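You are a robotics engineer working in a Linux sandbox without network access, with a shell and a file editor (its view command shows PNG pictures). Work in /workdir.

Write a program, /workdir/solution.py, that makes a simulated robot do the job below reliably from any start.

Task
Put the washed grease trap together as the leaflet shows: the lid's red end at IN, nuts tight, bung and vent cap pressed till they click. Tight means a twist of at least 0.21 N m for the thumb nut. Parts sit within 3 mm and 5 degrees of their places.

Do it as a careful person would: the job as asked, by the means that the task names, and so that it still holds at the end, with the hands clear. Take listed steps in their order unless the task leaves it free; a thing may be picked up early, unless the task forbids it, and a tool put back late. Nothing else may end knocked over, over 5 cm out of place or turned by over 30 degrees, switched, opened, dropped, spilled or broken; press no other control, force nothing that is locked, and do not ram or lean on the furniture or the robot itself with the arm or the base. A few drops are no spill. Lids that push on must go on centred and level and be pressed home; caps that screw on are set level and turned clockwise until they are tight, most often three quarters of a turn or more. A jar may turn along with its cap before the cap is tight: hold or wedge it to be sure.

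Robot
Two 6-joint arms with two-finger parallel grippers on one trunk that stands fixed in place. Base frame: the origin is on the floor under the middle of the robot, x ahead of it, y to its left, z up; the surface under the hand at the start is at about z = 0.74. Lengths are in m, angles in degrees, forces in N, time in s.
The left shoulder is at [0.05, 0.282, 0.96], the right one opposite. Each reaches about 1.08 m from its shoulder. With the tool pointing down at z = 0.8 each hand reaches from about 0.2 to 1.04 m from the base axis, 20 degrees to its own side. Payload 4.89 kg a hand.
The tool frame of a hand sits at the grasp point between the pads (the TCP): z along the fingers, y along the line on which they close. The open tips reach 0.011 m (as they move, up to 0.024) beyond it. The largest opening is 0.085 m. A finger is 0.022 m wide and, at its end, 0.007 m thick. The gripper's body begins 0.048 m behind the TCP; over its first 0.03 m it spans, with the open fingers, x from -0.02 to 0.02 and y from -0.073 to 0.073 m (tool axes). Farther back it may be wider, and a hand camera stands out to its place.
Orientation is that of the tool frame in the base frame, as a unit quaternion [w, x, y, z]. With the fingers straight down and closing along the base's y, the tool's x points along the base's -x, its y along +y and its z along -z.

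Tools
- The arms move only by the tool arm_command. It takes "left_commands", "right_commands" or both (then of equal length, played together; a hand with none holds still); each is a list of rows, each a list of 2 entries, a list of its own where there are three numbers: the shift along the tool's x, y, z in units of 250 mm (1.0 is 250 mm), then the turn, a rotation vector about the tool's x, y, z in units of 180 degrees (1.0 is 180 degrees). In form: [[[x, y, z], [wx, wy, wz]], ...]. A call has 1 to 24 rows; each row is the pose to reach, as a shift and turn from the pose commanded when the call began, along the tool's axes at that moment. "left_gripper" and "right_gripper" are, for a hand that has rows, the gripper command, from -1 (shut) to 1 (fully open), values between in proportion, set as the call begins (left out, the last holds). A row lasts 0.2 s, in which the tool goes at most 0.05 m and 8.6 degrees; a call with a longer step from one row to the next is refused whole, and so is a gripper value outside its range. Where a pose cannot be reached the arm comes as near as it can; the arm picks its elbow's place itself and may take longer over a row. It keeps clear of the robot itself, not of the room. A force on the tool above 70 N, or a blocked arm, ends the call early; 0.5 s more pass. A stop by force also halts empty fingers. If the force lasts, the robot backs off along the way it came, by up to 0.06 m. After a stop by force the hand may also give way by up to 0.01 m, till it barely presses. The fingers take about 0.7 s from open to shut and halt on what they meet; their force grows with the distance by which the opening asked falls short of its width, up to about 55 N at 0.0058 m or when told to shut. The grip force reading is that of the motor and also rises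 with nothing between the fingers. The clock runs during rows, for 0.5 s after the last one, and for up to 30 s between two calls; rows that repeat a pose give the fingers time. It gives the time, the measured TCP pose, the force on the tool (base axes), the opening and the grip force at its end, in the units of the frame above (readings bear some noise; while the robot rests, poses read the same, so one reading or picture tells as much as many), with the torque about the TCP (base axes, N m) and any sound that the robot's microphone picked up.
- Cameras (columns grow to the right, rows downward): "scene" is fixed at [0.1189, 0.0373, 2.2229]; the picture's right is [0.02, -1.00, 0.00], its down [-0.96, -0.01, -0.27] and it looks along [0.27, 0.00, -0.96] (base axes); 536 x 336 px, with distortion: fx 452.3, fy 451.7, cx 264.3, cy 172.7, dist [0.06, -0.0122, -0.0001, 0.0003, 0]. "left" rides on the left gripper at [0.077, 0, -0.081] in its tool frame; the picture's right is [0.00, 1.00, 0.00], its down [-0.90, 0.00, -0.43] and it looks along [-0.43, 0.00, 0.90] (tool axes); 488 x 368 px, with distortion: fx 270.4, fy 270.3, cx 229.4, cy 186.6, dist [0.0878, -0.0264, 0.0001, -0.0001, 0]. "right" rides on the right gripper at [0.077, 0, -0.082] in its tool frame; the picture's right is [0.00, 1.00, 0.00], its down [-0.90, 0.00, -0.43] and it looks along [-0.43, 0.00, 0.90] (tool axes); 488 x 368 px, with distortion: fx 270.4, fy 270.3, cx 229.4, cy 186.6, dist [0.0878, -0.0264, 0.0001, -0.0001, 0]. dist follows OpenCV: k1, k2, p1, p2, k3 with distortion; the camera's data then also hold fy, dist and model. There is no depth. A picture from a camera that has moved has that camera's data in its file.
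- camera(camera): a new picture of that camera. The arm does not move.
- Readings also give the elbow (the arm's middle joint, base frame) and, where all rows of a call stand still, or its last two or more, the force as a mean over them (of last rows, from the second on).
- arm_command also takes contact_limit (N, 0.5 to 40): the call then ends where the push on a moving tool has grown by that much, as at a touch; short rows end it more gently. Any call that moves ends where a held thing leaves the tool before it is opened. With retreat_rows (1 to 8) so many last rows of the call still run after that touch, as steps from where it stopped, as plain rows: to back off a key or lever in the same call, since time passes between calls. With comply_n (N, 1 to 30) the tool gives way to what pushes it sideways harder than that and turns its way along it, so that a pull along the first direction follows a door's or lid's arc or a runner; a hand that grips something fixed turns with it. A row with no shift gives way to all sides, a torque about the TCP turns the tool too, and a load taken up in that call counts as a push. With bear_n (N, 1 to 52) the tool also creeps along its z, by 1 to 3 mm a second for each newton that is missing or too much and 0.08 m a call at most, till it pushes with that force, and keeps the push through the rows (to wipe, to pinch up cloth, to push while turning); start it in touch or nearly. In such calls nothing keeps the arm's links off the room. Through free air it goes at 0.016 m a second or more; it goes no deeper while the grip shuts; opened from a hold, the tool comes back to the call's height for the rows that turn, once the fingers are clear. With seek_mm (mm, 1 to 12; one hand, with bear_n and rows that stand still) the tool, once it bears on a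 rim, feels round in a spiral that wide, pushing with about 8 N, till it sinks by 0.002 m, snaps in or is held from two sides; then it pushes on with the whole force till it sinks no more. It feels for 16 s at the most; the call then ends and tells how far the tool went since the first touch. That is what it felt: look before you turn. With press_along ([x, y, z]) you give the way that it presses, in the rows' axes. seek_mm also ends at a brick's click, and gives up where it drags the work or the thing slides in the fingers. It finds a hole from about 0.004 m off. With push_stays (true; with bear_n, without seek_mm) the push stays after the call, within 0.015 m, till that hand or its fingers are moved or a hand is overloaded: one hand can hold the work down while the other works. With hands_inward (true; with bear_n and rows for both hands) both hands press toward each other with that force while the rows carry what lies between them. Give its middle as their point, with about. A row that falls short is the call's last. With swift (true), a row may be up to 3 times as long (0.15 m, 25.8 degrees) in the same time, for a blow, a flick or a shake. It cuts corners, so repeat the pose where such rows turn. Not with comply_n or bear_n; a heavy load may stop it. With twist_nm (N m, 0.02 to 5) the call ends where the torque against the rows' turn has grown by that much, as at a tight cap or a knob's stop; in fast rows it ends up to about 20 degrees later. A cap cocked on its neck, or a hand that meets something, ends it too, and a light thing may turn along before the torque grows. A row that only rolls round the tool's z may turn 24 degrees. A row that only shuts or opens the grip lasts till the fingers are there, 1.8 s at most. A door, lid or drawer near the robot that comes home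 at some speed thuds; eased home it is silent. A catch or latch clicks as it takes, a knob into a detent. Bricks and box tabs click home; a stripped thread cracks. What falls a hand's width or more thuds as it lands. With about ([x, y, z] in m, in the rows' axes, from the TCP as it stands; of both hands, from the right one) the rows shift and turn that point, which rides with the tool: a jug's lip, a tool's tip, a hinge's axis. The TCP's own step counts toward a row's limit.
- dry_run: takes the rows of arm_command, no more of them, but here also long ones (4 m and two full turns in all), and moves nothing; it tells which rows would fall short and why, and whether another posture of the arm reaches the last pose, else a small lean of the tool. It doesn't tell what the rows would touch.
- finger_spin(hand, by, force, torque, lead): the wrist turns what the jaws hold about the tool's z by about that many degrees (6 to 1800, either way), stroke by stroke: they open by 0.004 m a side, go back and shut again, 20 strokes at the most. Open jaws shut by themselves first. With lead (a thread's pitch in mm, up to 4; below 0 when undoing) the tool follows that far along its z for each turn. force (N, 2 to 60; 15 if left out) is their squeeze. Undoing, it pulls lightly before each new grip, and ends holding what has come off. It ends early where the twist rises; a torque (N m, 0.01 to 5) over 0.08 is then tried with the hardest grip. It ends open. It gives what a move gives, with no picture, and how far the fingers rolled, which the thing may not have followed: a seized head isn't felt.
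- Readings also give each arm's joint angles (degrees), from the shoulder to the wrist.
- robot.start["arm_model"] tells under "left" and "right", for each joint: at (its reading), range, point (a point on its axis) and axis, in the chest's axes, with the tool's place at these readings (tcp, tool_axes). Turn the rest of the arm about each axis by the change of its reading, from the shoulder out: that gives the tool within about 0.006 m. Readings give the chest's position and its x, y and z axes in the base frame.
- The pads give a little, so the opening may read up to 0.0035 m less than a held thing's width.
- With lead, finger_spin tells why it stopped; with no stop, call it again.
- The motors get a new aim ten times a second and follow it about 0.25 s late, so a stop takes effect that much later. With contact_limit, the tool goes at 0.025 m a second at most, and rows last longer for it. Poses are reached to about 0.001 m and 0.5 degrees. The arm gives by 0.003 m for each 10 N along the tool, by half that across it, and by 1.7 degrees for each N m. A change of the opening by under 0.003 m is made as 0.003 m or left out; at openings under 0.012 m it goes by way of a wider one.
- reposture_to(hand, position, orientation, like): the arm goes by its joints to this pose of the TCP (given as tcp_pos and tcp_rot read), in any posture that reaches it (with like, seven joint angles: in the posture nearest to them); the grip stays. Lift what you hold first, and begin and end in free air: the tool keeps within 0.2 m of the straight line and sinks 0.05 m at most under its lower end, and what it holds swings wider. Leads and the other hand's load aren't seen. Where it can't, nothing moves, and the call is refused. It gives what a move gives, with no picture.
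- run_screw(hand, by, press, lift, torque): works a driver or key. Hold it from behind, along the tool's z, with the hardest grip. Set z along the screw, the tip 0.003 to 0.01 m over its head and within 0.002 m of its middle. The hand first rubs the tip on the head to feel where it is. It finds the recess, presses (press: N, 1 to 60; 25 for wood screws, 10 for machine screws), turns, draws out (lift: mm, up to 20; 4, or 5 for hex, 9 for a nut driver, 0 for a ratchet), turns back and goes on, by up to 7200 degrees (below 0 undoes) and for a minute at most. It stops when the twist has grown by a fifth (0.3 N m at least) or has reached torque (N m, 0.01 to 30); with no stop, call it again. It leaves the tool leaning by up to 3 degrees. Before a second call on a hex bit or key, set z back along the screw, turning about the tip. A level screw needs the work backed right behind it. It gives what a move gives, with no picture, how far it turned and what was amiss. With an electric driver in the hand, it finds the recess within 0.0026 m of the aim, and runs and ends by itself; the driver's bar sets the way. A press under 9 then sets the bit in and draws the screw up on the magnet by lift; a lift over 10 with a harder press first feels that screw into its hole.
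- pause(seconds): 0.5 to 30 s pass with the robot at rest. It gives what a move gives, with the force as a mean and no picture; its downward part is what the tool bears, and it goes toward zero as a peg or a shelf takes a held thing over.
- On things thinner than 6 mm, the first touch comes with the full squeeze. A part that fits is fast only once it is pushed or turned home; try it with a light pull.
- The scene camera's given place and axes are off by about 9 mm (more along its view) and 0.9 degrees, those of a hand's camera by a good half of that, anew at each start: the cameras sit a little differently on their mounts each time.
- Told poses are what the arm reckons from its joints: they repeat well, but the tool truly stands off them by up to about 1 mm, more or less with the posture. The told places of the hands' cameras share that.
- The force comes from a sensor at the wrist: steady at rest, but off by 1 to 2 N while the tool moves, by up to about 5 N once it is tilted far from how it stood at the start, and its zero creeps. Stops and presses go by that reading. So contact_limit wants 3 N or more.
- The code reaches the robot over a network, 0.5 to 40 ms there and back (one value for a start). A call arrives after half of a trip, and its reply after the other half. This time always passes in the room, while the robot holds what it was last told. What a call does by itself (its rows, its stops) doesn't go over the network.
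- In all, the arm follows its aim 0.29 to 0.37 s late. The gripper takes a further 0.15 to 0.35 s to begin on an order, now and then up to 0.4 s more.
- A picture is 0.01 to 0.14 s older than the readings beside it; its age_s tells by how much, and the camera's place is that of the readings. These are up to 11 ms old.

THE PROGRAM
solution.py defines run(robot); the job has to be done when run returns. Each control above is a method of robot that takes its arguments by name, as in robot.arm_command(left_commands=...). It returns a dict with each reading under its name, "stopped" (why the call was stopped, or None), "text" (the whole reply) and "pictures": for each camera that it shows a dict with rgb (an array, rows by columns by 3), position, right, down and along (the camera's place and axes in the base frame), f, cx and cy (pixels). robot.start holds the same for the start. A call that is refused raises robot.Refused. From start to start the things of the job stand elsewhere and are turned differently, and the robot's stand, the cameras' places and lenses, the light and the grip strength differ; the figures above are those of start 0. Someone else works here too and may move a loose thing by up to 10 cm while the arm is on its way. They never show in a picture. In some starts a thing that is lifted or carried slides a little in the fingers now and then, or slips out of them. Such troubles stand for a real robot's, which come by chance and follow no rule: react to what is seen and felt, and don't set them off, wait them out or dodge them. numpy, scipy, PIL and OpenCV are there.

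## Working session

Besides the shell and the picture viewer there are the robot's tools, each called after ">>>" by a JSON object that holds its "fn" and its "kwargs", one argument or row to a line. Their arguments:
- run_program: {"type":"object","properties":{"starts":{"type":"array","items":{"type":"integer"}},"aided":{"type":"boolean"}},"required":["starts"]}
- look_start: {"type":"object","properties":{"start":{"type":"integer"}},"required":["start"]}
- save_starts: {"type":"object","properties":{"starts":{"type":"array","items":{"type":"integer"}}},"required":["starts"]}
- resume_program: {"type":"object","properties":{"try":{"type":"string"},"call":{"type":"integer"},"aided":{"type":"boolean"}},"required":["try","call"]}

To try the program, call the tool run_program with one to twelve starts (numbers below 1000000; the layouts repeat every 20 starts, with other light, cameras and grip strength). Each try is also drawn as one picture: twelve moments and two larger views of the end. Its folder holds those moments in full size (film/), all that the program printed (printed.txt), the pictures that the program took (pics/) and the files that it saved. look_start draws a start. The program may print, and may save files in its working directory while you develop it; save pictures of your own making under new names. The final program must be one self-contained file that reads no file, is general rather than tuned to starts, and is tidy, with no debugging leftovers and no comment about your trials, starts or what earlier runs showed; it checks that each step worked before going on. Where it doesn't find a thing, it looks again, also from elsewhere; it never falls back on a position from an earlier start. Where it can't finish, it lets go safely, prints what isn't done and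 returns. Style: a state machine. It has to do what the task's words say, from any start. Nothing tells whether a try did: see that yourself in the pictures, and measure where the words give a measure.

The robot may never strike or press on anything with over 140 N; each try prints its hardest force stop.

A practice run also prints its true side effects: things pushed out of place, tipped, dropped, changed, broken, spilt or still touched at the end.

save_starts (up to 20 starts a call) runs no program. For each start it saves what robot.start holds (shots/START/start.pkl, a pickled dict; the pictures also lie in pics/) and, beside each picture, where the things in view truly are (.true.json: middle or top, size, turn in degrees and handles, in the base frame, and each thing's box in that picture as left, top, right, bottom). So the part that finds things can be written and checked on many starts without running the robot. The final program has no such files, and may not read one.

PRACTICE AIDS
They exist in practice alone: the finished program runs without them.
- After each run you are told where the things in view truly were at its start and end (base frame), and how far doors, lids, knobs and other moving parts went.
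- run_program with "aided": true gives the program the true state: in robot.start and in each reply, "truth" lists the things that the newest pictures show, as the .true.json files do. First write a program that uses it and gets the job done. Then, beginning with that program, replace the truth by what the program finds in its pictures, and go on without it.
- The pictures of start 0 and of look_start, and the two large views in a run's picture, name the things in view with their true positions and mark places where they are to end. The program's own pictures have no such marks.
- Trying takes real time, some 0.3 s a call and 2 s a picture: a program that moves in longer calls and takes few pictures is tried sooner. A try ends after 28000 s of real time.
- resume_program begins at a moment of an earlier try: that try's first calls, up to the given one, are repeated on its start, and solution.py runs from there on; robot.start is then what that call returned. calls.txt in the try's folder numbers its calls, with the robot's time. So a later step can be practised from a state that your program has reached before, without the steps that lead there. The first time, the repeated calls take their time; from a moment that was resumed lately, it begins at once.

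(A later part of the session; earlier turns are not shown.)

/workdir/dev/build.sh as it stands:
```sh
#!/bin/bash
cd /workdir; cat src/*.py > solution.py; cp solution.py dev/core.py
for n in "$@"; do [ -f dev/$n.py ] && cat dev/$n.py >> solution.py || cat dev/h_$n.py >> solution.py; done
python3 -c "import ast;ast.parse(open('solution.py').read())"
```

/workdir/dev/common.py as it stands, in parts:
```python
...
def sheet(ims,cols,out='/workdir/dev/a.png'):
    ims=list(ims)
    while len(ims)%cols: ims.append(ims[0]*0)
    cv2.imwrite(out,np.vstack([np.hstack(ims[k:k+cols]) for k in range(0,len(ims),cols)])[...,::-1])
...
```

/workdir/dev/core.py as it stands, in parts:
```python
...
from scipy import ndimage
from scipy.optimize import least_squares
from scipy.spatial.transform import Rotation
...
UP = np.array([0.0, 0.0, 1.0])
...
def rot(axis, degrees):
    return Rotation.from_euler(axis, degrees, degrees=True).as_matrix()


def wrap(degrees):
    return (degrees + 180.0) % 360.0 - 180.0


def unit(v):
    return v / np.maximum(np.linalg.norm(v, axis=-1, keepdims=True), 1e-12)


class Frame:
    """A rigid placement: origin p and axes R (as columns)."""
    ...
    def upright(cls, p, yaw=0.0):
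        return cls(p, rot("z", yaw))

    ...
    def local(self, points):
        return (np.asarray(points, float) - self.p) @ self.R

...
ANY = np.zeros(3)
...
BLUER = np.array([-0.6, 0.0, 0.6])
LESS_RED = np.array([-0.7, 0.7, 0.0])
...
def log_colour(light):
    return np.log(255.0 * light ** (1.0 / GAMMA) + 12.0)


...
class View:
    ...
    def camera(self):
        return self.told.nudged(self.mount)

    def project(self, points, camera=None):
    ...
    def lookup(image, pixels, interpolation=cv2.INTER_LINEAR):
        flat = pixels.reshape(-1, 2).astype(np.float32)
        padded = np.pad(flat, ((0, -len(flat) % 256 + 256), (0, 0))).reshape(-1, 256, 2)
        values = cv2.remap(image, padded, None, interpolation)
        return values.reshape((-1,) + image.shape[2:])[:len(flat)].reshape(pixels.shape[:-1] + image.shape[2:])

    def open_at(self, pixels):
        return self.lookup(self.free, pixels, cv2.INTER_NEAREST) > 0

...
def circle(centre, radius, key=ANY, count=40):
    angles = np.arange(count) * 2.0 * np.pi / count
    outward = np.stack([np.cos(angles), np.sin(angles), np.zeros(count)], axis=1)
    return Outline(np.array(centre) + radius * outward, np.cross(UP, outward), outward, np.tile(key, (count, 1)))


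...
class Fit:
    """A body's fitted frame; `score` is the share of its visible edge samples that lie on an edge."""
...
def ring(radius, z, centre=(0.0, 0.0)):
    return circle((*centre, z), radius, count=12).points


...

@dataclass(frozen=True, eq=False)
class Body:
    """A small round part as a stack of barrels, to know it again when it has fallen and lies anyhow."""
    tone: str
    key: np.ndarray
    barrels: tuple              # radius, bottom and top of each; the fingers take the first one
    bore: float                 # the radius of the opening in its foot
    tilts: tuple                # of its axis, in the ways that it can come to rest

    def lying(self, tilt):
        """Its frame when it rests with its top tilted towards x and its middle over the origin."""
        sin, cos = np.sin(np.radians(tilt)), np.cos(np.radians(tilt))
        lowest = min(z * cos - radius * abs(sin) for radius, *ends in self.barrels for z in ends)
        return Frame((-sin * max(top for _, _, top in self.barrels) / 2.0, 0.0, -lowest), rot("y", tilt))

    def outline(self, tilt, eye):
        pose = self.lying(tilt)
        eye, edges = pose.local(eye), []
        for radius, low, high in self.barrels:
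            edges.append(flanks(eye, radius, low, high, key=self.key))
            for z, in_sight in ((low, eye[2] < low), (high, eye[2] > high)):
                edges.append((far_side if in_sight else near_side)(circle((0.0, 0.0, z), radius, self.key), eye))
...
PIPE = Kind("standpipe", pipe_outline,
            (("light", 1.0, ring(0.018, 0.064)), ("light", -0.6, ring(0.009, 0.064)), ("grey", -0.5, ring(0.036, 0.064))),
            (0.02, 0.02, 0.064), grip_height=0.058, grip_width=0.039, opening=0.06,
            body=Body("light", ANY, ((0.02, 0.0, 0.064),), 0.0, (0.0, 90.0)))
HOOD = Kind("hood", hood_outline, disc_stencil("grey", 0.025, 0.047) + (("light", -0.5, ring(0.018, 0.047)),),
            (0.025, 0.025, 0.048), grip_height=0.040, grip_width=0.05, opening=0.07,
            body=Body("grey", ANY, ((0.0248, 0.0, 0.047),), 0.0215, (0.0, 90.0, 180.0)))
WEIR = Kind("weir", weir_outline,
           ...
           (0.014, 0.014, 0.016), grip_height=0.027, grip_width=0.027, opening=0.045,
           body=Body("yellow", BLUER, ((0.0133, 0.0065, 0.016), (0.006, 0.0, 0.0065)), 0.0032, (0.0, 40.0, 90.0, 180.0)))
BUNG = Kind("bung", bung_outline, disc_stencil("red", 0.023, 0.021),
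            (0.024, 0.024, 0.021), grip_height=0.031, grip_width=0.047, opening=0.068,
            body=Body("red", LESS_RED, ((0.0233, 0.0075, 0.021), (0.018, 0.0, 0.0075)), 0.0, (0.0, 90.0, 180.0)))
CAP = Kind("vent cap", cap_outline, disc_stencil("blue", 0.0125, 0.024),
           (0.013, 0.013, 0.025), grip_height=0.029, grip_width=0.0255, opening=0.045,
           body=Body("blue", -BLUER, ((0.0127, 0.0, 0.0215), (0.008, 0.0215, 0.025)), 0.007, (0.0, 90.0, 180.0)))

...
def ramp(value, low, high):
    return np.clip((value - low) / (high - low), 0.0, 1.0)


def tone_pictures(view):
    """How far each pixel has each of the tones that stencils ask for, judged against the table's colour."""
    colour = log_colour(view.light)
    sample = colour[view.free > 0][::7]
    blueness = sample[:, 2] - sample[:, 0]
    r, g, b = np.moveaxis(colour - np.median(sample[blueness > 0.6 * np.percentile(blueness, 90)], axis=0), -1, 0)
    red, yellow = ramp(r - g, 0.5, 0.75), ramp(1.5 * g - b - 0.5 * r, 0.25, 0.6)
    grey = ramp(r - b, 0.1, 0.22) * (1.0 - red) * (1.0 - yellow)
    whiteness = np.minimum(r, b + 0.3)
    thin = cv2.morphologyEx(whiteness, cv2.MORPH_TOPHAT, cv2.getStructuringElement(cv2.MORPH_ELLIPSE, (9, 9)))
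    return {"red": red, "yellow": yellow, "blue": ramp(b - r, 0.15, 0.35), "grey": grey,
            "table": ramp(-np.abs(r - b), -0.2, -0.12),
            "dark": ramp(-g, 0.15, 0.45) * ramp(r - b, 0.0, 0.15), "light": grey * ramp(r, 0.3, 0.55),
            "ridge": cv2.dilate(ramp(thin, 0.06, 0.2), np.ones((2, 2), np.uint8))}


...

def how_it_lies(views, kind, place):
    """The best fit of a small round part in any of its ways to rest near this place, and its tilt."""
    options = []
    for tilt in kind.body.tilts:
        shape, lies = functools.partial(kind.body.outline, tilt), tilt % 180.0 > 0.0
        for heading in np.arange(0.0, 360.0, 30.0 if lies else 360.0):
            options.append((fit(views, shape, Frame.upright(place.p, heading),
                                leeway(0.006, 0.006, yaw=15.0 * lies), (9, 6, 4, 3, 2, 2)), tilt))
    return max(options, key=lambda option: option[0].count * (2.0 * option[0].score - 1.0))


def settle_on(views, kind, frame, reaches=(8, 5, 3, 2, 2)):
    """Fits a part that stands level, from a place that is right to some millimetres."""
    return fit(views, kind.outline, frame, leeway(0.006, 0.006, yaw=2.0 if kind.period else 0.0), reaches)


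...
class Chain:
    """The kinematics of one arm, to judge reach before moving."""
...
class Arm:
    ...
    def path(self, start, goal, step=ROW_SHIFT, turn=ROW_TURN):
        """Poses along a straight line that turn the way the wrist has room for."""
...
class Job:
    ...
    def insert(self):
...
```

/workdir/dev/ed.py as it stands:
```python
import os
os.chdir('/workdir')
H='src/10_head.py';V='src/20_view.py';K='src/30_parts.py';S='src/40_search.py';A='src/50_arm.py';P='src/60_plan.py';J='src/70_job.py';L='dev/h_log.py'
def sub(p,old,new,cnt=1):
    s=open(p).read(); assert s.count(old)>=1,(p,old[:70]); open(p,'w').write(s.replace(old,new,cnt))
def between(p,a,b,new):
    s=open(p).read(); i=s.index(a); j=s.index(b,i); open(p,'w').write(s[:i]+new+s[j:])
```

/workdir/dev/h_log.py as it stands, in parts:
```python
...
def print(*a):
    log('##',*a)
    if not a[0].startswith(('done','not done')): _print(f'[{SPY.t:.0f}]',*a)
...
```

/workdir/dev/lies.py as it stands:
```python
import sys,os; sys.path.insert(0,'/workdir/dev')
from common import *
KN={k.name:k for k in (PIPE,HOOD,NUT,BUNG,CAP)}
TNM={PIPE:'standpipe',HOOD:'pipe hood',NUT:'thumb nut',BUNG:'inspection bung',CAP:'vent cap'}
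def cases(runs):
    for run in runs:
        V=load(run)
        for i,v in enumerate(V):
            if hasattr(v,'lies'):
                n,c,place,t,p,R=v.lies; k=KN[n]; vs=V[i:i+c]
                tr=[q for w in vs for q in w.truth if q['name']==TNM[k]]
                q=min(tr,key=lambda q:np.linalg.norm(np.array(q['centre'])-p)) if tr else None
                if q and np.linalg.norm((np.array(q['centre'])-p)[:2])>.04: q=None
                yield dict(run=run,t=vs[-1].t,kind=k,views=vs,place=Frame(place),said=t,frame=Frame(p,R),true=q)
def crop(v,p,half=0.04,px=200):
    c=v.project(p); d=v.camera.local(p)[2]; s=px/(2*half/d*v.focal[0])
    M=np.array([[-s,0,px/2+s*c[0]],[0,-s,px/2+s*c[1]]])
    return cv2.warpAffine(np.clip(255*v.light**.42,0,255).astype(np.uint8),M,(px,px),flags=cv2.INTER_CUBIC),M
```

```bash
cd /workdir
cat > /tmp/e.py <<'E'
from ed import *
between(K,'@dataclass(frozen=True, eq=False)\nclass Body','@dataclass(frozen=True, eq=False)\nclass Kind','''@dataclass(frozen=True, eq=False)
class Body:
    """A small round part as a solid, to know it again when it has fallen and lies anyhow."""
    tone: str
    pieces: tuple               # convex pieces as (radius, height) from the foot up; the fingers take the first
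    bore: float                 # the radius of the opening in its foot, where only that tells foot from top
    tilts: tuple                # of its axis, in the ways that it can come to rest

    @functools.cached_property
    def hulls(self):
        return [np.vstack([circle((0.0, 0.0, z), radius, count=24).points for radius, z in piece])
                for piece in self.pieces]

    @functools.cache
    def lying(self, tilt):
        """Its frame when it rests with its top tilted towards x and its middle over the origin."""
        points, turn = np.vstack(self.hulls), rot("y", tilt)
        return Frame((-turn[0, 2] * points[:, 2].max() / 2.0, 0.0, -(points @ turn[2]).min()), turn)


''')
sub(K,'Body("light", ANY, ((0.02, 0.0, 0.064),), 0.0, (0.0, 90.0))','Body("grey", (((0.0198, 0.0), (0.0198, 0.064)),), 0.0, (0.0, 90.0))')
sub(K,'Body("grey", ANY, ((0.0248, 0.0, 0.047),), 0.0215, (0.0, 90.0, 180.0))','Body("grey", (((0.0249, 0.0), (0.0249, 0.045), (0.022, 0.048)),), 0.0215, (0.0, 90.0, 180.0))')
sub(K,'Body("yellow", BLUER, ((0.0133, 0.0065, 0.016), (0.006, 0.0, 0.0065)), 0.0032, (0.0, 40.0, 90.0, 180.0))','Body("yellow", (((0.0135, 0.0065), (0.0135, 0.016)), ((0.006, 0.0), (0.006, 0.0065))), 0.0,\n                     (0.0, 40.0, 90.0, 180.0))')
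sub(K,'Body("red", LESS_RED, ((0.0233, 0.0075, 0.021), (0.018, 0.0, 0.0075)), 0.0, (0.0, 90.0, 180.0))','Body("red", (((0.0235, 0.0075), (0.0235, 0.021)), ((0.018, 0.0), (0.018, 0.0075))), 0.0,\n                      (0.0, 90.0, 180.0))')
sub(K,'Body("blue", -BLUER, ((0.0127, 0.0, 0.0215), (0.008, 0.0215, 0.025)), 0.007, (0.0, 90.0, 180.0))','Body("blue", (((0.0128, 0.0), (0.0128, 0.0215), (0.009, 0.025)),), 0.008, (0.0, 90.0, 180.0))')
between(S,'def how_it_lies','def settle_on','''class Cutout:
    """The surroundings of a place in one view, enlarged; `marks` run from -1 to 1 with a part's tone."""
    SIZE = 128

    def __init__(self, view, kind, place):
        middle = place((0.0, 0.0, kind.size[0]))
        span = 2.0 * (max(kind.size) / 2.0 + 0.03) * view.focal[0] / np.linalg.norm(middle - view.camera.p)
        self.view, self.camera, self.body = view, view.camera, kind.body
        self.scale, self.corner = self.SIZE / span, view.project(middle) - span / 2.0
        pixels = self.corner + np.stack(np.meshgrid(*[np.arange(self.SIZE)] * 2), axis=-1) / self.scale
        self.marks = (2.0 * view.lookup(tone_pictures(view)[kind.body.tone], pixels) - 1.0) * view.open_at(pixels)

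    def shadow(self, pose):
        """The pixels that the body covers in this pose."""
        mask = np.zeros(self.marks.shape, np.uint8)
        for hull in self.body.hulls:
            pixels = (self.view.project(pose(hull), self.camera) - self.corner) * self.scale
            cv2.fillConvexPoly(mask, cv2.convexHull(np.round(16.0 * pixels).astype(np.int32)), 1, shift=4)
        return mask


def how_it_lies(views, kind, place):
    """Fits a small round part's silhouettes near a place; gives the best fit of all its ways to rest, and the tilt."""
    body, cutouts = kind.body, [Cutout(view, kind, place) for view in views]

    def stand(values):
        return Frame.upright(place((0.001 * values[0], 0.001 * values[1], 0.0)), 3.0 * values[2])

    def misfit(values, tilt):
        pose = stand(values) @ body.lying(tilt)
        return -sum(cutout.marks[cutout.shadow(pose) > 0].sum() for cutout in cutouts)

    def settled(values, tilt, stride, steps):
        simplex = values + stride * np.vstack([np.zeros(3), np.eye(3)])
        return minimize(misfit, values, (tilt,), "Nelder-Mead", options={"initial_simplex": simplex, "maxfev": steps})

    options = []
    for tilt in body.tilts:
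        headings = np.arange(0.0, 120.0, 15.0 if tilt % 180.0 else 120.0)
        rough = sorted((settled(np.array([0.0, 0.0, h]), tilt, 6.0, 50) for h in headings), key=lambda result: result.fun)
        options += [(settled(result.x, tilt, 2.0, 60), tilt) for result in rough[:4]]
    return options, stand, cutouts


''')
sub(H,'import least_squares','import minimize')
E
dev/py /tmp/e.py; grep -n least_squares src/*; dev/build.sh log
cat > /tmp/a.py <<'E'
import sys,time; sys.path.insert(0,'/workdir/dev')
from lies import *
for c in cases(['026_start408','026_start415','026_start419','028_start414']):
    if not c['true']: continue
    k=c['kind']; t0=time.time(); O,stand,cut=how_it_lies(c['views'],k,c['place']); q=c['true']
    top=min(o.fun for o,t in O); s=''
    for t in k.body.tilts:
        s+=f' {t:.0f}:{min(o.fun for o,u in O if u==t)/top:.3f}'
    o,t=min(O,key=lambda x:x[0].fun); f=stand(o.x); pose=f@k.body.lying(t)
    M=[u.shadow(pose) for u in cut]; ins=sum(u.marks[m>0].sum() for u,m in zip(cut,M))/sum(m.sum() for m in M)
    R=[cv2.dilate(m,np.ones((13,13),np.uint8))-m for m in M]; out=sum(u.marks[m>0].sum() for u,m in zip(cut,R))/sum(m.sum() for m in R)
    ob=[round(np.degrees(np.arccos(unit(v.camera.p-f.p)[2]))) for v in c['views']]
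    print(c['run'][-3:],round(c['t']),k.name[-4:],q['tilt'],'->',int(t),'  ' if abs(t-q['tilt'])<10 else 'XX',s,f'in {ins:.2f} out {out:.2f}',((f.p-q['centre'])[:2]*1e3).round(),round(f.yaw) if t%180 else '',ob)
print(time.time()-t0)
E
dev/py /tmp/a.py
```

```text
408 91 pipe 0 -> 0     0:1.000 90:0.393 in 0.93 out -0.87 [ 2. -1.]  [32, 32, 31]
408 161 hood 0 -> 0     0:1.000 90:0.858 180:0.969 in 0.68 out -0.98 [ 3. -0.]  [32, 32, 31]
408 240  nut 0 -> 40 XX  0:0.954 40:1.000 90:0.874 180:0.812 in 0.78 out -0.88 [-1.  0.] 24 [34, 0, 34]
408 318  nut 0 -> 0     0:1.000 40:0.998 90:0.796 180:0.925 in 0.77 out -0.96 [1. 1.]  [1, 1, 33]
408 402 bung 0 -> 0     0:1.000 90:0.711 180:0.879 in 0.83 out -0.99 [1. 1.]  [34, 34, 34]
408 480  cap 0 -> 0     0:1.000 90:0.943 180:0.967 in 0.75 out -0.99 [0. 1.]  [34, 34, 34]
408 573  cap 90 -> 90     0:0.875 90:1.000 180:0.890 in 0.75 out -0.98 [1. 2.] -87 [34, 18, 34]
408 630  cap 90 -> 90     0:0.932 90:1.000 180:0.958 in 0.77 out -0.98 [0. 1.] -89 [18, 18, 34]
408 703  cap 87 -> 90     0:0.899 90:1.000 180:0.913 in 0.77 out -0.97 [0. 1.] -99 [17, 18, 34]
408 797  cap 87 -> 90     0:0.894 90:1.000 180:0.910 in 0.80 out -0.96 [2. 0.] -58 [32, 32, 32]
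408 858  cap 87 -> 90     0:0.860 90:1.000 180:0.888 in 0.81 out -0.97 [2. 0.] -57 [32, 32, 32]
408 1000  cap 87 -> 90     0:0.882 90:1.000 180:0.885 in 0.81 out -0.95 [ 1. -0.] -61 [32, 33, 31]
408 1081  cap 87 -> 90     0:0.892 90:1.000 180:0.905 in 0.80 out -0.96 [2. 0.] -57 [32, 33, 32]
408 1165  cap 87 -> 90     0:0.861 90:1.000 180:0.890 in 0.82 out -0.96 [2. 0.] -56 [32, 32, 32]
408 1248  cap 87 -> 90     0:0.889 90:1.000 180:0.894 in 0.82 out -0.95 [1. 0.] -59 [32, 32, 32]
408 1339  cap 0 -> 0     0:1.000 90:0.901 180:0.956 in 0.68 out -0.98 [0. 1.]  [18, 18, 34]
415 90 pipe 0 -> 0     0:1.000 90:0.399 in 0.95 out -0.97 [-1. -1.]  [33, 32, 33]
415 180 hood 0 -> 0     0:1.000 90:0.870 180:0.968 in 0.53 out -0.99 [ 1. -1.]  [33, 33, 33]
415 292 hood 180 -> 180     0:0.968 90:0.860 180:1.000 in 0.58 out -0.95 [-0. -1.]  [33, 32, 34]
415 482 hood 180 -> 180     0:0.970 90:0.858 180:1.000 in 0.61 out -0.93 [-0. -0.]  [33, 32, 34]
415 675 hood 180 -> 180     0:0.969 90:0.852 180:1.000 in 0.58 out -0.92 [-0. -0.]  [33, 33, 33]
415 778 hood 90 -> 90     0:0.851 90:1.000 180:0.831 in 0.77 out -1.00 [ 0. -0.] -28 [33, 31, 33]
415 954  nut 0 -> 40 XX  0:0.975 40:1.000 90:0.949 180:0.732 in 0.70 out -0.98 [ 2. -2.] 149 [34, 34, 34]
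415 1173  nut 0 -> 40 XX  0:0.974 40:1.000 90:0.946 180:0.749 in 0.68 out -0.98 [2. 0.] -157 [34, 34, 34]
415 1272  nut 0 -> 40 XX  0:0.954 40:1.000 90:0.948 180:0.797 in 0.82 out -0.78 [-2. -0.] 6 [33, 34, 31]
415 1335  nut 0 -> 40 XX  0:0.962 40:1.000 90:0.943 180:0.816 in 0.81 out -0.79 [-2. -2.] 41 [32, 33, 32]
415 1422 bung 0 -> 0     0:1.000 90:0.662 180:0.903 in 0.88 out -0.98 [-0. -0.]  [33, 33, 34]
415 1523 bung 90 -> 90     0:0.438 90:1.000 180:0.377 in 0.80 out -0.98 [ 1. -1.] -148 [34, 34, 17]
415 1577 bung 90 -> 90     0:0.494 90:1.000 180:0.328 in 0.75 out -0.96 [ 1. -2.] -156 [33, 33, 33]
415 1632 bung 90 -> 90     0:0.418 90:1.000 180:0.284 in 0.75 out -0.96 [ 0. -2.] -153 [33, 34, 33]
415 1726 bung 0 -> 0     0:1.000 90:0.698 180:0.933 in 0.86 out -0.99 [ 0. -1.]  [34, 17, 33]
415 1771  cap 0 -> 0     0:1.000 90:0.901 180:0.917 in 0.81 out -1.00 [-1. -1.]  [33, 33, 33]
415 1865  cap 90 -> 90     0:0.813 90:1.000 180:0.836 in 0.83 out -0.99 [-0. -1.] 122 [35, 33, 35]
415 1925  cap 90 -> 90     0:0.831 90:1.000 180:0.842 in 0.82 out -0.99 [-0. -1.] 120 [34, 34, 34]
415 2018  cap 0 -> 0     0:1.000 90:0.899 180:0.910 in 0.82 out -0.99 [-0. -1.]  [34, 34, 34]
419 90 pipe 0 -> 0     0:1.000 90:0.385 in 0.94 out -0.93 [-0. -1.]  [34, 33, 34]
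419 188 pipe 90 -> 90     0:0.415 90:1.000 in 0.95 out -0.92 [-0. -1.] 91 [34, 35, 34]
419 241 pipe 90 -> 90     0:0.389 90:1.000 in 0.96 out -0.89 [ 0. -1.] 90 [36, 35, 33]
419 280 pipe 90 -> 90     0:0.375 90:1.000 in 0.95 out -0.88 [-0. -1.] 90 [29, 32, 36]
419 388 pipe 90 -> 90     0:0.412 90:1.000 in 0.96 out -0.89 [ 0. -1.] 90 [34, 35, 33]
419 843 hood 0 -> 0     0:1.000 90:0.922 180:0.976 in 0.45 out -0.95 [ 0. -1.]  [34, 33, 33]
419 875  nut 0 -> 40 XX  0:0.966 40:1.000 90:0.839 180:0.912 in 0.81 out -0.88 [-1. -1.] 27 [18, 1, 35]
419 1003  nut 0 -> 40 XX  0:0.942 40:1.000 90:0.897 180:0.818 in 0.81 out -0.85 [-1.  0.] -18 [18, 35, 34]
419 1033  nut 0 -> 40 XX  0:0.971 40:1.000 90:0.856 180:0.897 in 0.76 out -0.92 [-2. -0.] 4 [18, 35, 0]
419 1084  nut 0 -> 40 XX  0:0.944 40:1.000 90:0.939 180:0.813 in 0.82 out -0.85 [-1.  1.] -18 [23, 27, 25]
419 1120  nut 0 -> 40 XX  0:0.960 40:1.000 90:0.968 180:0.764 in 0.81 out -0.77 [-2.  2.] -42 [34, 34, 34]
419 1236  nut 0 -> 40 XX  0:0.974 40:1.000 90:0.854 180:0.931 in 0.81 out -0.88 [ 2. -0.] 176 [1, 34, 17]
419 1337  nut 41 -> 40     0:0.871 40:1.000 90:0.971 180:0.656 in 0.67 out -0.97 [ 0. -1.] 123 [34, 34, 34]
419 1379  nut 0 -> 90 XX  0:0.878 40:0.990 90:1.000 180:0.747 in 0.56 out -0.76 [1. 1.] -128 [35, 18, 34]
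419 1445  nut 41 -> 40     0:0.905 40:1.000 90:0.996 180:0.682 in 0.70 out -0.93 [-1. -1.] 104 [34, 34, 34]
419 1538  nut 0 -> 40 XX  0:0.930 40:1.000 90:0.973 180:0.717 in 0.80 out -0.80 [-2. -1.] 11 [34, 34, 34]
419 1647  nut 0 -> 40 XX  0:0.964 40:1.000 90:0.897 180:0.824 in 0.82 out -0.83 [-1.  2.] -51 [17, 35, 34]
419 1690 bung 0 -> 0     0:1.000 90:0.707 180:0.932 in 0.84 out -0.97 [-1.  1.]  [34, 18, 34]
419 1755  cap 0 -> 0     0:1.000 90:0.930 180:0.952 in 0.78 out -0.99 [-0. -1.]  [34, 33, 34]
414 634  cap 0 -> 0     0:1.000 90:0.903 180:0.981 in 0.67 out -0.98 [-0.  0.]  [34, 0, 34]
414 682  cap 0 -> 0     0:1.000 90:0.944 180:0.971 in 0.70 out -0.99 [-0.  0.]  [34, 34, 34]
414 761  cap 0 -> 0     0:1.000 90:0.896 180:0.970 in 0.66 out -0.98 [-0. -0.]  [34, 2, 35]
414 807  cap 0 -> 0     0:1.000 90:0.905 180:0.986 in 0.68 out -0.97 [-0. -0.]  [34, 0, 34]
414 856  cap 0 -> 0     0:1.000 90:0.955 180:0.975 in 0.69 out -0.99 [-0. -0.]  [34, 34, 34]
414 903  cap 0 -> 0     0:1.000 90:0.881 180:0.978 in 0.62 out -0.98 [-0. -0.]  [34, 0, 34]
414 973  cap 0 -> 0     0:1.000 90:0.898 180:0.981 in 0.69 out -0.97 [-0. -0.]  [34, 0, 34]
0.1707782745361328
```

```bash
cd /workdir && cat > /tmp/a.py <<'E'
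import sys,time; sys.path.insert(0,'/workdir/dev')
from lies import *
ims=[]
for c in cases(['026_start415','026_start419']):
    if not c['true'] or (c['run'][-3:],round(c['t'])) not in (('415',1272),('419',1445),('419',1538),('415',954)): continue
    k=c['kind']; O,stand,cut=how_it_lies(c['views'],k,c['place']); t=0. if c['true']['tilt']==0 else 40.
    o=min((o for o,u in O if u==t),key=lambda o:o.fun); pose=stand(o.x)@k.body.lying(t)
    for u in cut:
        px=u.corner+np.stack(np.meshgrid(*[np.arange(128)]*2),-1)/u.scale
        for im in ((255*u.view.lookup(u.view.light,px)**.42).clip(0,255).astype(np.uint8),np.dstack([(127*(u.marks+1)).astype(np.uint8)]*3)):
            im=cv2.resize(im[29:99,29:99],None,fx=3,fy=3,interpolation=cv2.INTER_CUBIC); m=cv2.resize(u.shadow(pose)[29:99,29:99],None,fx=3,fy=3,interpolation=0)
            cv2.drawContours(im,cv2.findContours(m,1,1)[0],-1,(255,0,255),1); ims.append(im)
sheet(ims,6)
E
dev/py /tmp/a.py
```

```text
(no output)
```

View /workdir/dev/a.png

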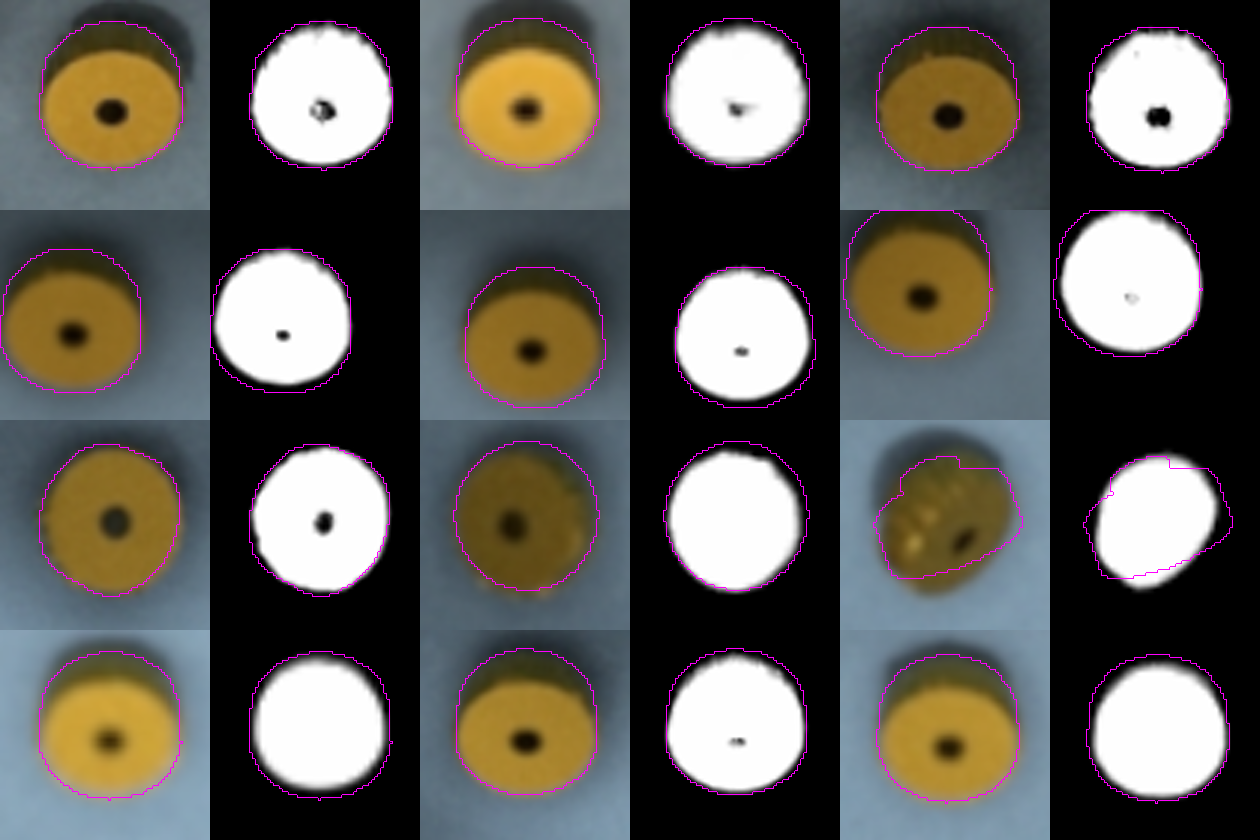

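```bash
cd /workdir && cat > /tmp/e.py <<'E'
from ed import *
sub(K,"    bore: float                 # the radius of the opening in its foot, where only that tells foot from top\n","    bores: tuple                # radius and height of the openings that look dark\n")
sub(K,"(0.0198, 0.064)),), 0.0,","(0.0198, 0.064)),), (),")
sub(K,"(0.022, 0.048)),), 0.0215, (0.0, 90.0, 180.0))","(0.022, 0.048)),), ((0.0215, 0.0),),\n                      (0.0, 90.0, 180.0))")
sub(K,"((0.006, 0.0), (0.006, 0.0065))), 0.0,\n                     (0.0,","((0.006, 0.0), (0.006, 0.0065))),\n                     ((0.003, 0.0), (0.003, 0.016)), (0.0,")
sub(K,"(0.018, 0.0075))), 0.0,","(0.018, 0.0075))), (),")
sub(K,"(0.009, 0.025)),), 0.008, (0.0, 90.0, 180.0))","(0.009, 0.025)),), ((0.008, 0.0),),\n                     (0.0, 90.0, 180.0))")
between(S,'class Cutout','def settle_on','''class Cutout:
    """The surroundings of a place in one view, enlarged. `marks` run from -1 to 1 with a part's tone."""
    SIZE = 128

    def __init__(self, view, kind, place):
        middle = place((0.0, 0.0, kind.size[0]))
        span = (max(kind.size) + 0.06) * view.focal[0] / np.linalg.norm(middle - view.camera.p)
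        self.view, self.camera, self.body = view, view.camera, kind.body
        self.scale, self.corner = self.SIZE / span, view.project(middle) - span / 2.0
        pixels = self.corner + np.stack(np.meshgrid(*[np.arange(self.SIZE)] * 2), axis=-1) / self.scale
        tone = view.lookup(tone_pictures(view)[kind.body.tone], pixels)
        self.marks = (2.0 * tone - 1.0) * view.open_at(pixels)
        brightness = log_colour(view.lookup(view.light, pixels)).max(axis=-1)
        usual = (brightness * tone).sum() / max(tone.sum(), 1.0)
        self.dark = (2.0 * ramp(usual - brightness, 0.0, 0.4) - 1.0) * view.open_at(pixels)

    def covered(self, hulls, pose):
        mask = np.zeros(self.marks.shape, np.uint8)
        for hull in hulls:
            pixels = (self.view.project(pose(hull), self.camera) - self.corner) * self.scale
            pixels -= 0.4 * self.scale * unit(pixels - pixels.mean(axis=0)) + 0.5 * unit(pixels - pixels.mean(axis=0))
            cv2.fillConvexPoly(mask, cv2.convexHull(np.round(16.0 * pixels).astype(np.int32)), 1, shift=4)
        return mask > 0

    def merit(self, pose):
        """How well the body's silhouette and its dark openings in this pose agree with the picture."""
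        eye, total = pose.local(self.camera.p), self.marks[self.covered(self.body.hulls, pose)].sum()
        for radius, z in self.body.bores:
            if (eye[2] > z) == (z > 0.0):
                total += 0.012 / radius * self.dark[self.covered([ring(radius, z)], pose)].sum()
        return total

    def contrast(self, pose):
        inside = self.covered(self.body.hulls, pose)
        around = ndimage.binary_dilation(inside, iterations=8) & ~inside
        return (self.marks[inside].sum() / max(inside.sum(), 1) - self.marks[around].sum() / max(around.sum(), 1)) / 2.0


def how_it_lies(views, kind, place):
    """Fits a small round part's silhouettes near a place; gives the best fit of all its ways to rest, and the tilt."""
    body, cutouts = kind.body, [Cutout(view, kind, place) for view in views]

    def stand(values):
        return Frame.upright(place((0.001 * values[0], 0.001 * values[1], 0.0)), 3.0 * values[2])

    def misfit(values, tilt):
        return -sum(cutout.merit(stand(values) @ body.lying(tilt)) for cutout in cutouts)

    def settled(values, tilt, stride):
        options = {"initial_simplex": values + stride * np.vstack([np.zeros(3), np.eye(3)]), "maxfev": 60}
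        return minimize(misfit, values, (tilt,), "Nelder-Mead", options=options)

    results = []
    for tilt in body.tilts:
        starts = [np.array([0.0, 0.0, heading]) for heading in np.arange(0.0, 120.0, 15.0 if tilt % 180.0 else 120.0)]
        rough = sorted((settled(start, tilt, 6.0) for start in starts), key=lambda result: result.fun)
        results += [(settled(result.x, tilt, 2.0), tilt) for result in rough[:3]]
    best, tilt = min(results, key=lambda result: result[0].fun)
    score = np.mean([cutout.contrast(stand(best.x) @ body.lying(tilt)) for cutout in cutouts])
    how_it_lies.results = results
    return Fit(stand(best.x), float(score), len(views)), tilt


''')
E
dev/py /tmp/e.py; dev/build.sh log
cat > dev/t20.py <<'E'
import sys,time; sys.path.insert(0,'/workdir/dev')
from lies import *
from collections import defaultdict
D=defaultdict(list); F=[]
for c in cases(sys.argv[1:]):
    k=c['kind']; t0=time.time(); r,t=how_it_lies(c['views'],k,c['place']); q=c['true']; O=how_it_lies.results
    if not q: F.append(round(r.score,2)); continue
    top=min(o.fun for o,u in O); second=min(o.fun for o,u in O if u!=t or t%180 and k is not PIPE and abs(wrap(3*o.x[2]-r.frame.yaw))>60)
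    D[k.name[-4:],round(q['tilt'],-1)].append(f"{'' if abs(t-q['tilt'])<10 else 'XX%d@%s/%d '%(t,c['run'][-3:],c['t'])}{r.score*100:.0f}/{100*(1-second/top):.0f}"+(f"y{r.frame.yaw:.0f}" if t%180 else ''))
for k in sorted(D): print(k,' '.join(D[k]))
print('false',F,round(time.time()-t0,1))
E
dev/py dev/t20.py 026_start408 026_start415 026_start419 028_start414
```

```text
python3.13: can't open file '/workdir/dev/dev/t20.py': [Errno 2] No such file or directory
```

```bash
cd /workdir && dev/py /workdir/dev/t20.py 026_start408 026_start415 026_start419 028_start414
```

```text
(' cap', 0) 90/0 85/7 94/4 94/5 91/2 83/1 XX90@414/682 82/1y-108 82/3 84/1 XX90@414/856 81/1y-110 80/3 84/2
(' cap', 90) 90/6y-89 89/14y-90 89/4y-97 88/3y-58 88/3y-56 89/6y-61 89/4y-58 89/3y-58 89/5y-60 87/3y-61 88/1y-59
(' nut', 0) 86/11 87/10 87/13 87/15 88/14 87/13 87/11 88/13 85/12 87/12 88/14 87/10 73/13 87/13 89/14
(' nut', 40) 85/20y143 86/19y149
('bung', 0) 94/16 93/12 93/10 92/10
('bung', 90) 90/53y-149 86/48y-153 87/55y-152
('hood', 0) 84/10 78/6 72/1
('hood', 90) 91/24y-29
('hood', 180) 77/22 78/24 75/26
('pipe', 0) 88/60 93/60 92/61
('pipe', 90) 90/58y91 89/61y90 88/62y-89 88/58y90
false [0.49, 0.51, 0.52, 0.26, 0.24, 0.43, 0.25, 0.18, 0.24, 0.25, 0.19, 0.25, 0.36, 0.39, 0.36, 0.35, 0.26, 0.11, 0.3, 0.31, 0.0, 0.57, 0.33, 0.32, 0.01, 0.38, 0.33, 0.46, 0.49] 0.4
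```

```bash
cd /workdir && cat >> dev/lies.py <<'E'
def panels(c,half=50,z=2):
    k=c['kind']; r,t=how_it_lies(c['views'],k,c['place']); pose=r.frame@k.body.lying(t); ims=[]; sl=np.s_[64-half:64+half,64-half:64+half]
    for v in c['views']:
        u=Cutout(v,k,c['place']); px=u.corner+np.stack(np.meshgrid(*[np.arange(128)]*2),-1)/u.scale
        for im in ((255*u.view.lookup(u.view.light,px)**.42).clip(0,255).astype(np.uint8),(127*(np.dstack([u.marks,u.marks,u.dark])+1)).astype(np.uint8)):
            im=cv2.resize(im[sl],None,fx=z,fy=z,interpolation=cv2.INTER_CUBIC); m=cv2.resize(u.covered(k.body.hulls,pose).astype(np.uint8)[sl],None,fx=z,fy=z,interpolation=0)
            cv2.drawContours(im,cv2.findContours(m,1,1)[0],-1,(255,0,255),1); ims.append(im)
    return ims+[ims[0]*0]*(6-len(ims))
E
cat > /tmp/a.py <<'E'
import sys,time; sys.path.insert(0,'/workdir/dev')
from lies import *
ims=[]
for c in cases(['026_start408','026_start419','028_start414']):
    if (c['run'][-3:],round(c['t'])) in (('414',682),('419',843),('408',480),('408',1248)): ims+=panels(c)
sheet(ims,6)
E
dev/py /tmp/a.py
```

```text
(no output)
```

View /workdir/dev/a.png

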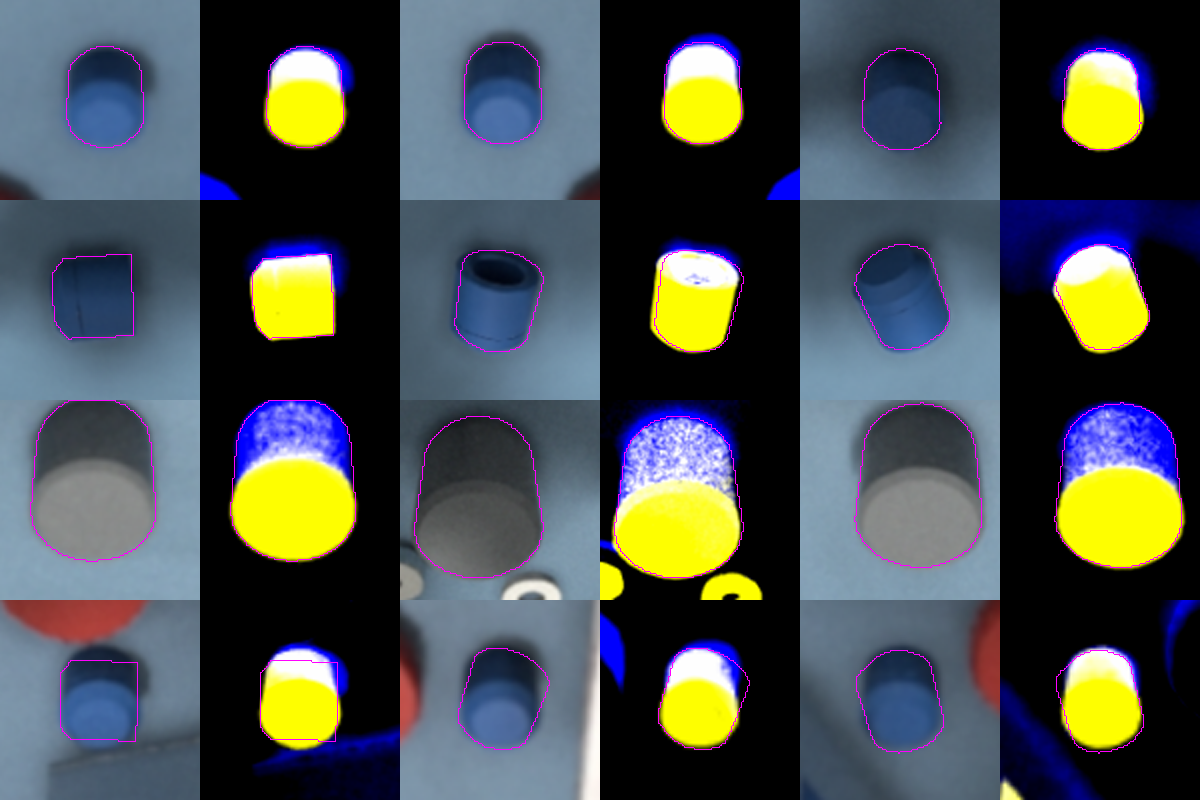

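```bash
cd /workdir && cat > /tmp/e.py <<'E'
from ed import *
between(S,'        tone = view.lookup(tone_pictures','    def covered','''        self.marks = (2.0 * view.lookup(tone_pictures(view)[kind.body.tone], pixels) - 1.0) * view.open_at(pixels)

''')
sub(S,"            pixels -= 0.4 * self.scale * unit(pixels - pixels.mean(axis=0)) + 0.5 * unit(pixels - pixels.mean(axis=0))\n","            pixels -= (0.4 * self.scale + 0.5) * unit(pixels - pixels.mean(axis=0))\n")
between(S,'        eye, total = pose.local','    def contrast','''        eye, inside = pose.local(self.camera.p), self.covered(self.body.hulls, pose)
        total = self.marks[inside].sum()
        for radius, z in self.body.bores:
            facing = unit(eye - z * UP)[2] * (1.0 if z else -1.0)
            if facing > 0.2:
                pixels = self.view.project(pose([ring(radius - 0.0015, z), ring(radius + 0.0018, z)]), self.camera)
                bore, rim = log_colour(self.view.lookup(self.view.light, pixels)).max(axis=-1)
                total += 0.15 * facing * inside.sum() * (2.0 * ramp(rim - bore, 0.0, 0.25).mean() - 0.8)
        return total

''')
sub(S,'''"table": ramp(-np.abs(r - b), -0.2, -0.12),''','''"table": ramp(-np.abs(r - b), -0.2, -0.12), "dull": ramp(r - b, 0.07, 0.17) * (1.0 - red) * (1.0 - yellow),''')
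sub(K,'Body("grey", (((0.0249','Body("dull", (((0.0249')
sub('dev/lies.py','u.marks,u.marks,u.dark','u.marks,u.marks,u.marks')
E
dev/py /tmp/e.py; dev/build.sh log; dev/py /workdir/dev/t20.py 026_start408 026_start415 026_start419 028_start414
```

```text
(' cap', 0) 90/7 85/10 94/12 94/13 91/9 83/9 88/7 82/10 84/8 87/6 80/10 84/9
(' cap', 90) 90/5y-90 89/6y-90 89/4y-99 89/6y-61 89/4y-58 89/8y-58 89/7y-59 89/4y-58 89/6y-55 93/20y120 93/6y120
(' nut', 0) 86/6 88/7 87/7 87/8 88/5 88/5 87/4 88/7 86/6 87/5 88/6 87/3 73/5 87/6 89/7
(' nut', 40) 85/16y143 87/15y146
('bung', 0) 94/16 93/12 93/10 92/10
('bung', 90) 90/53y-149 86/48y-153 87/55y-152
('hood', 0) 91/1 88/4 81/2
('hood', 90) 94/20y-30
('hood', 180) 86/18 86/18 83/18
('pipe', 0) 88/60 93/60 92/61
('pipe', 90) 90/58y91 89/61y90 88/62y-89 88/58y90
false [0.49, 0.51, 0.52, 0.28, 0.25, 0.43, 0.26, 0.18, 0.28, 0.27, 0.19, 0.27, 0.38, 0.39, 0.43, 0.39, 0.26, 0.11, 0.3, 0.31, 0.0, 0.61, 0.38, 0.42, 0.01, 0.38, 0.35, 0.46, 0.49] 0.4
```

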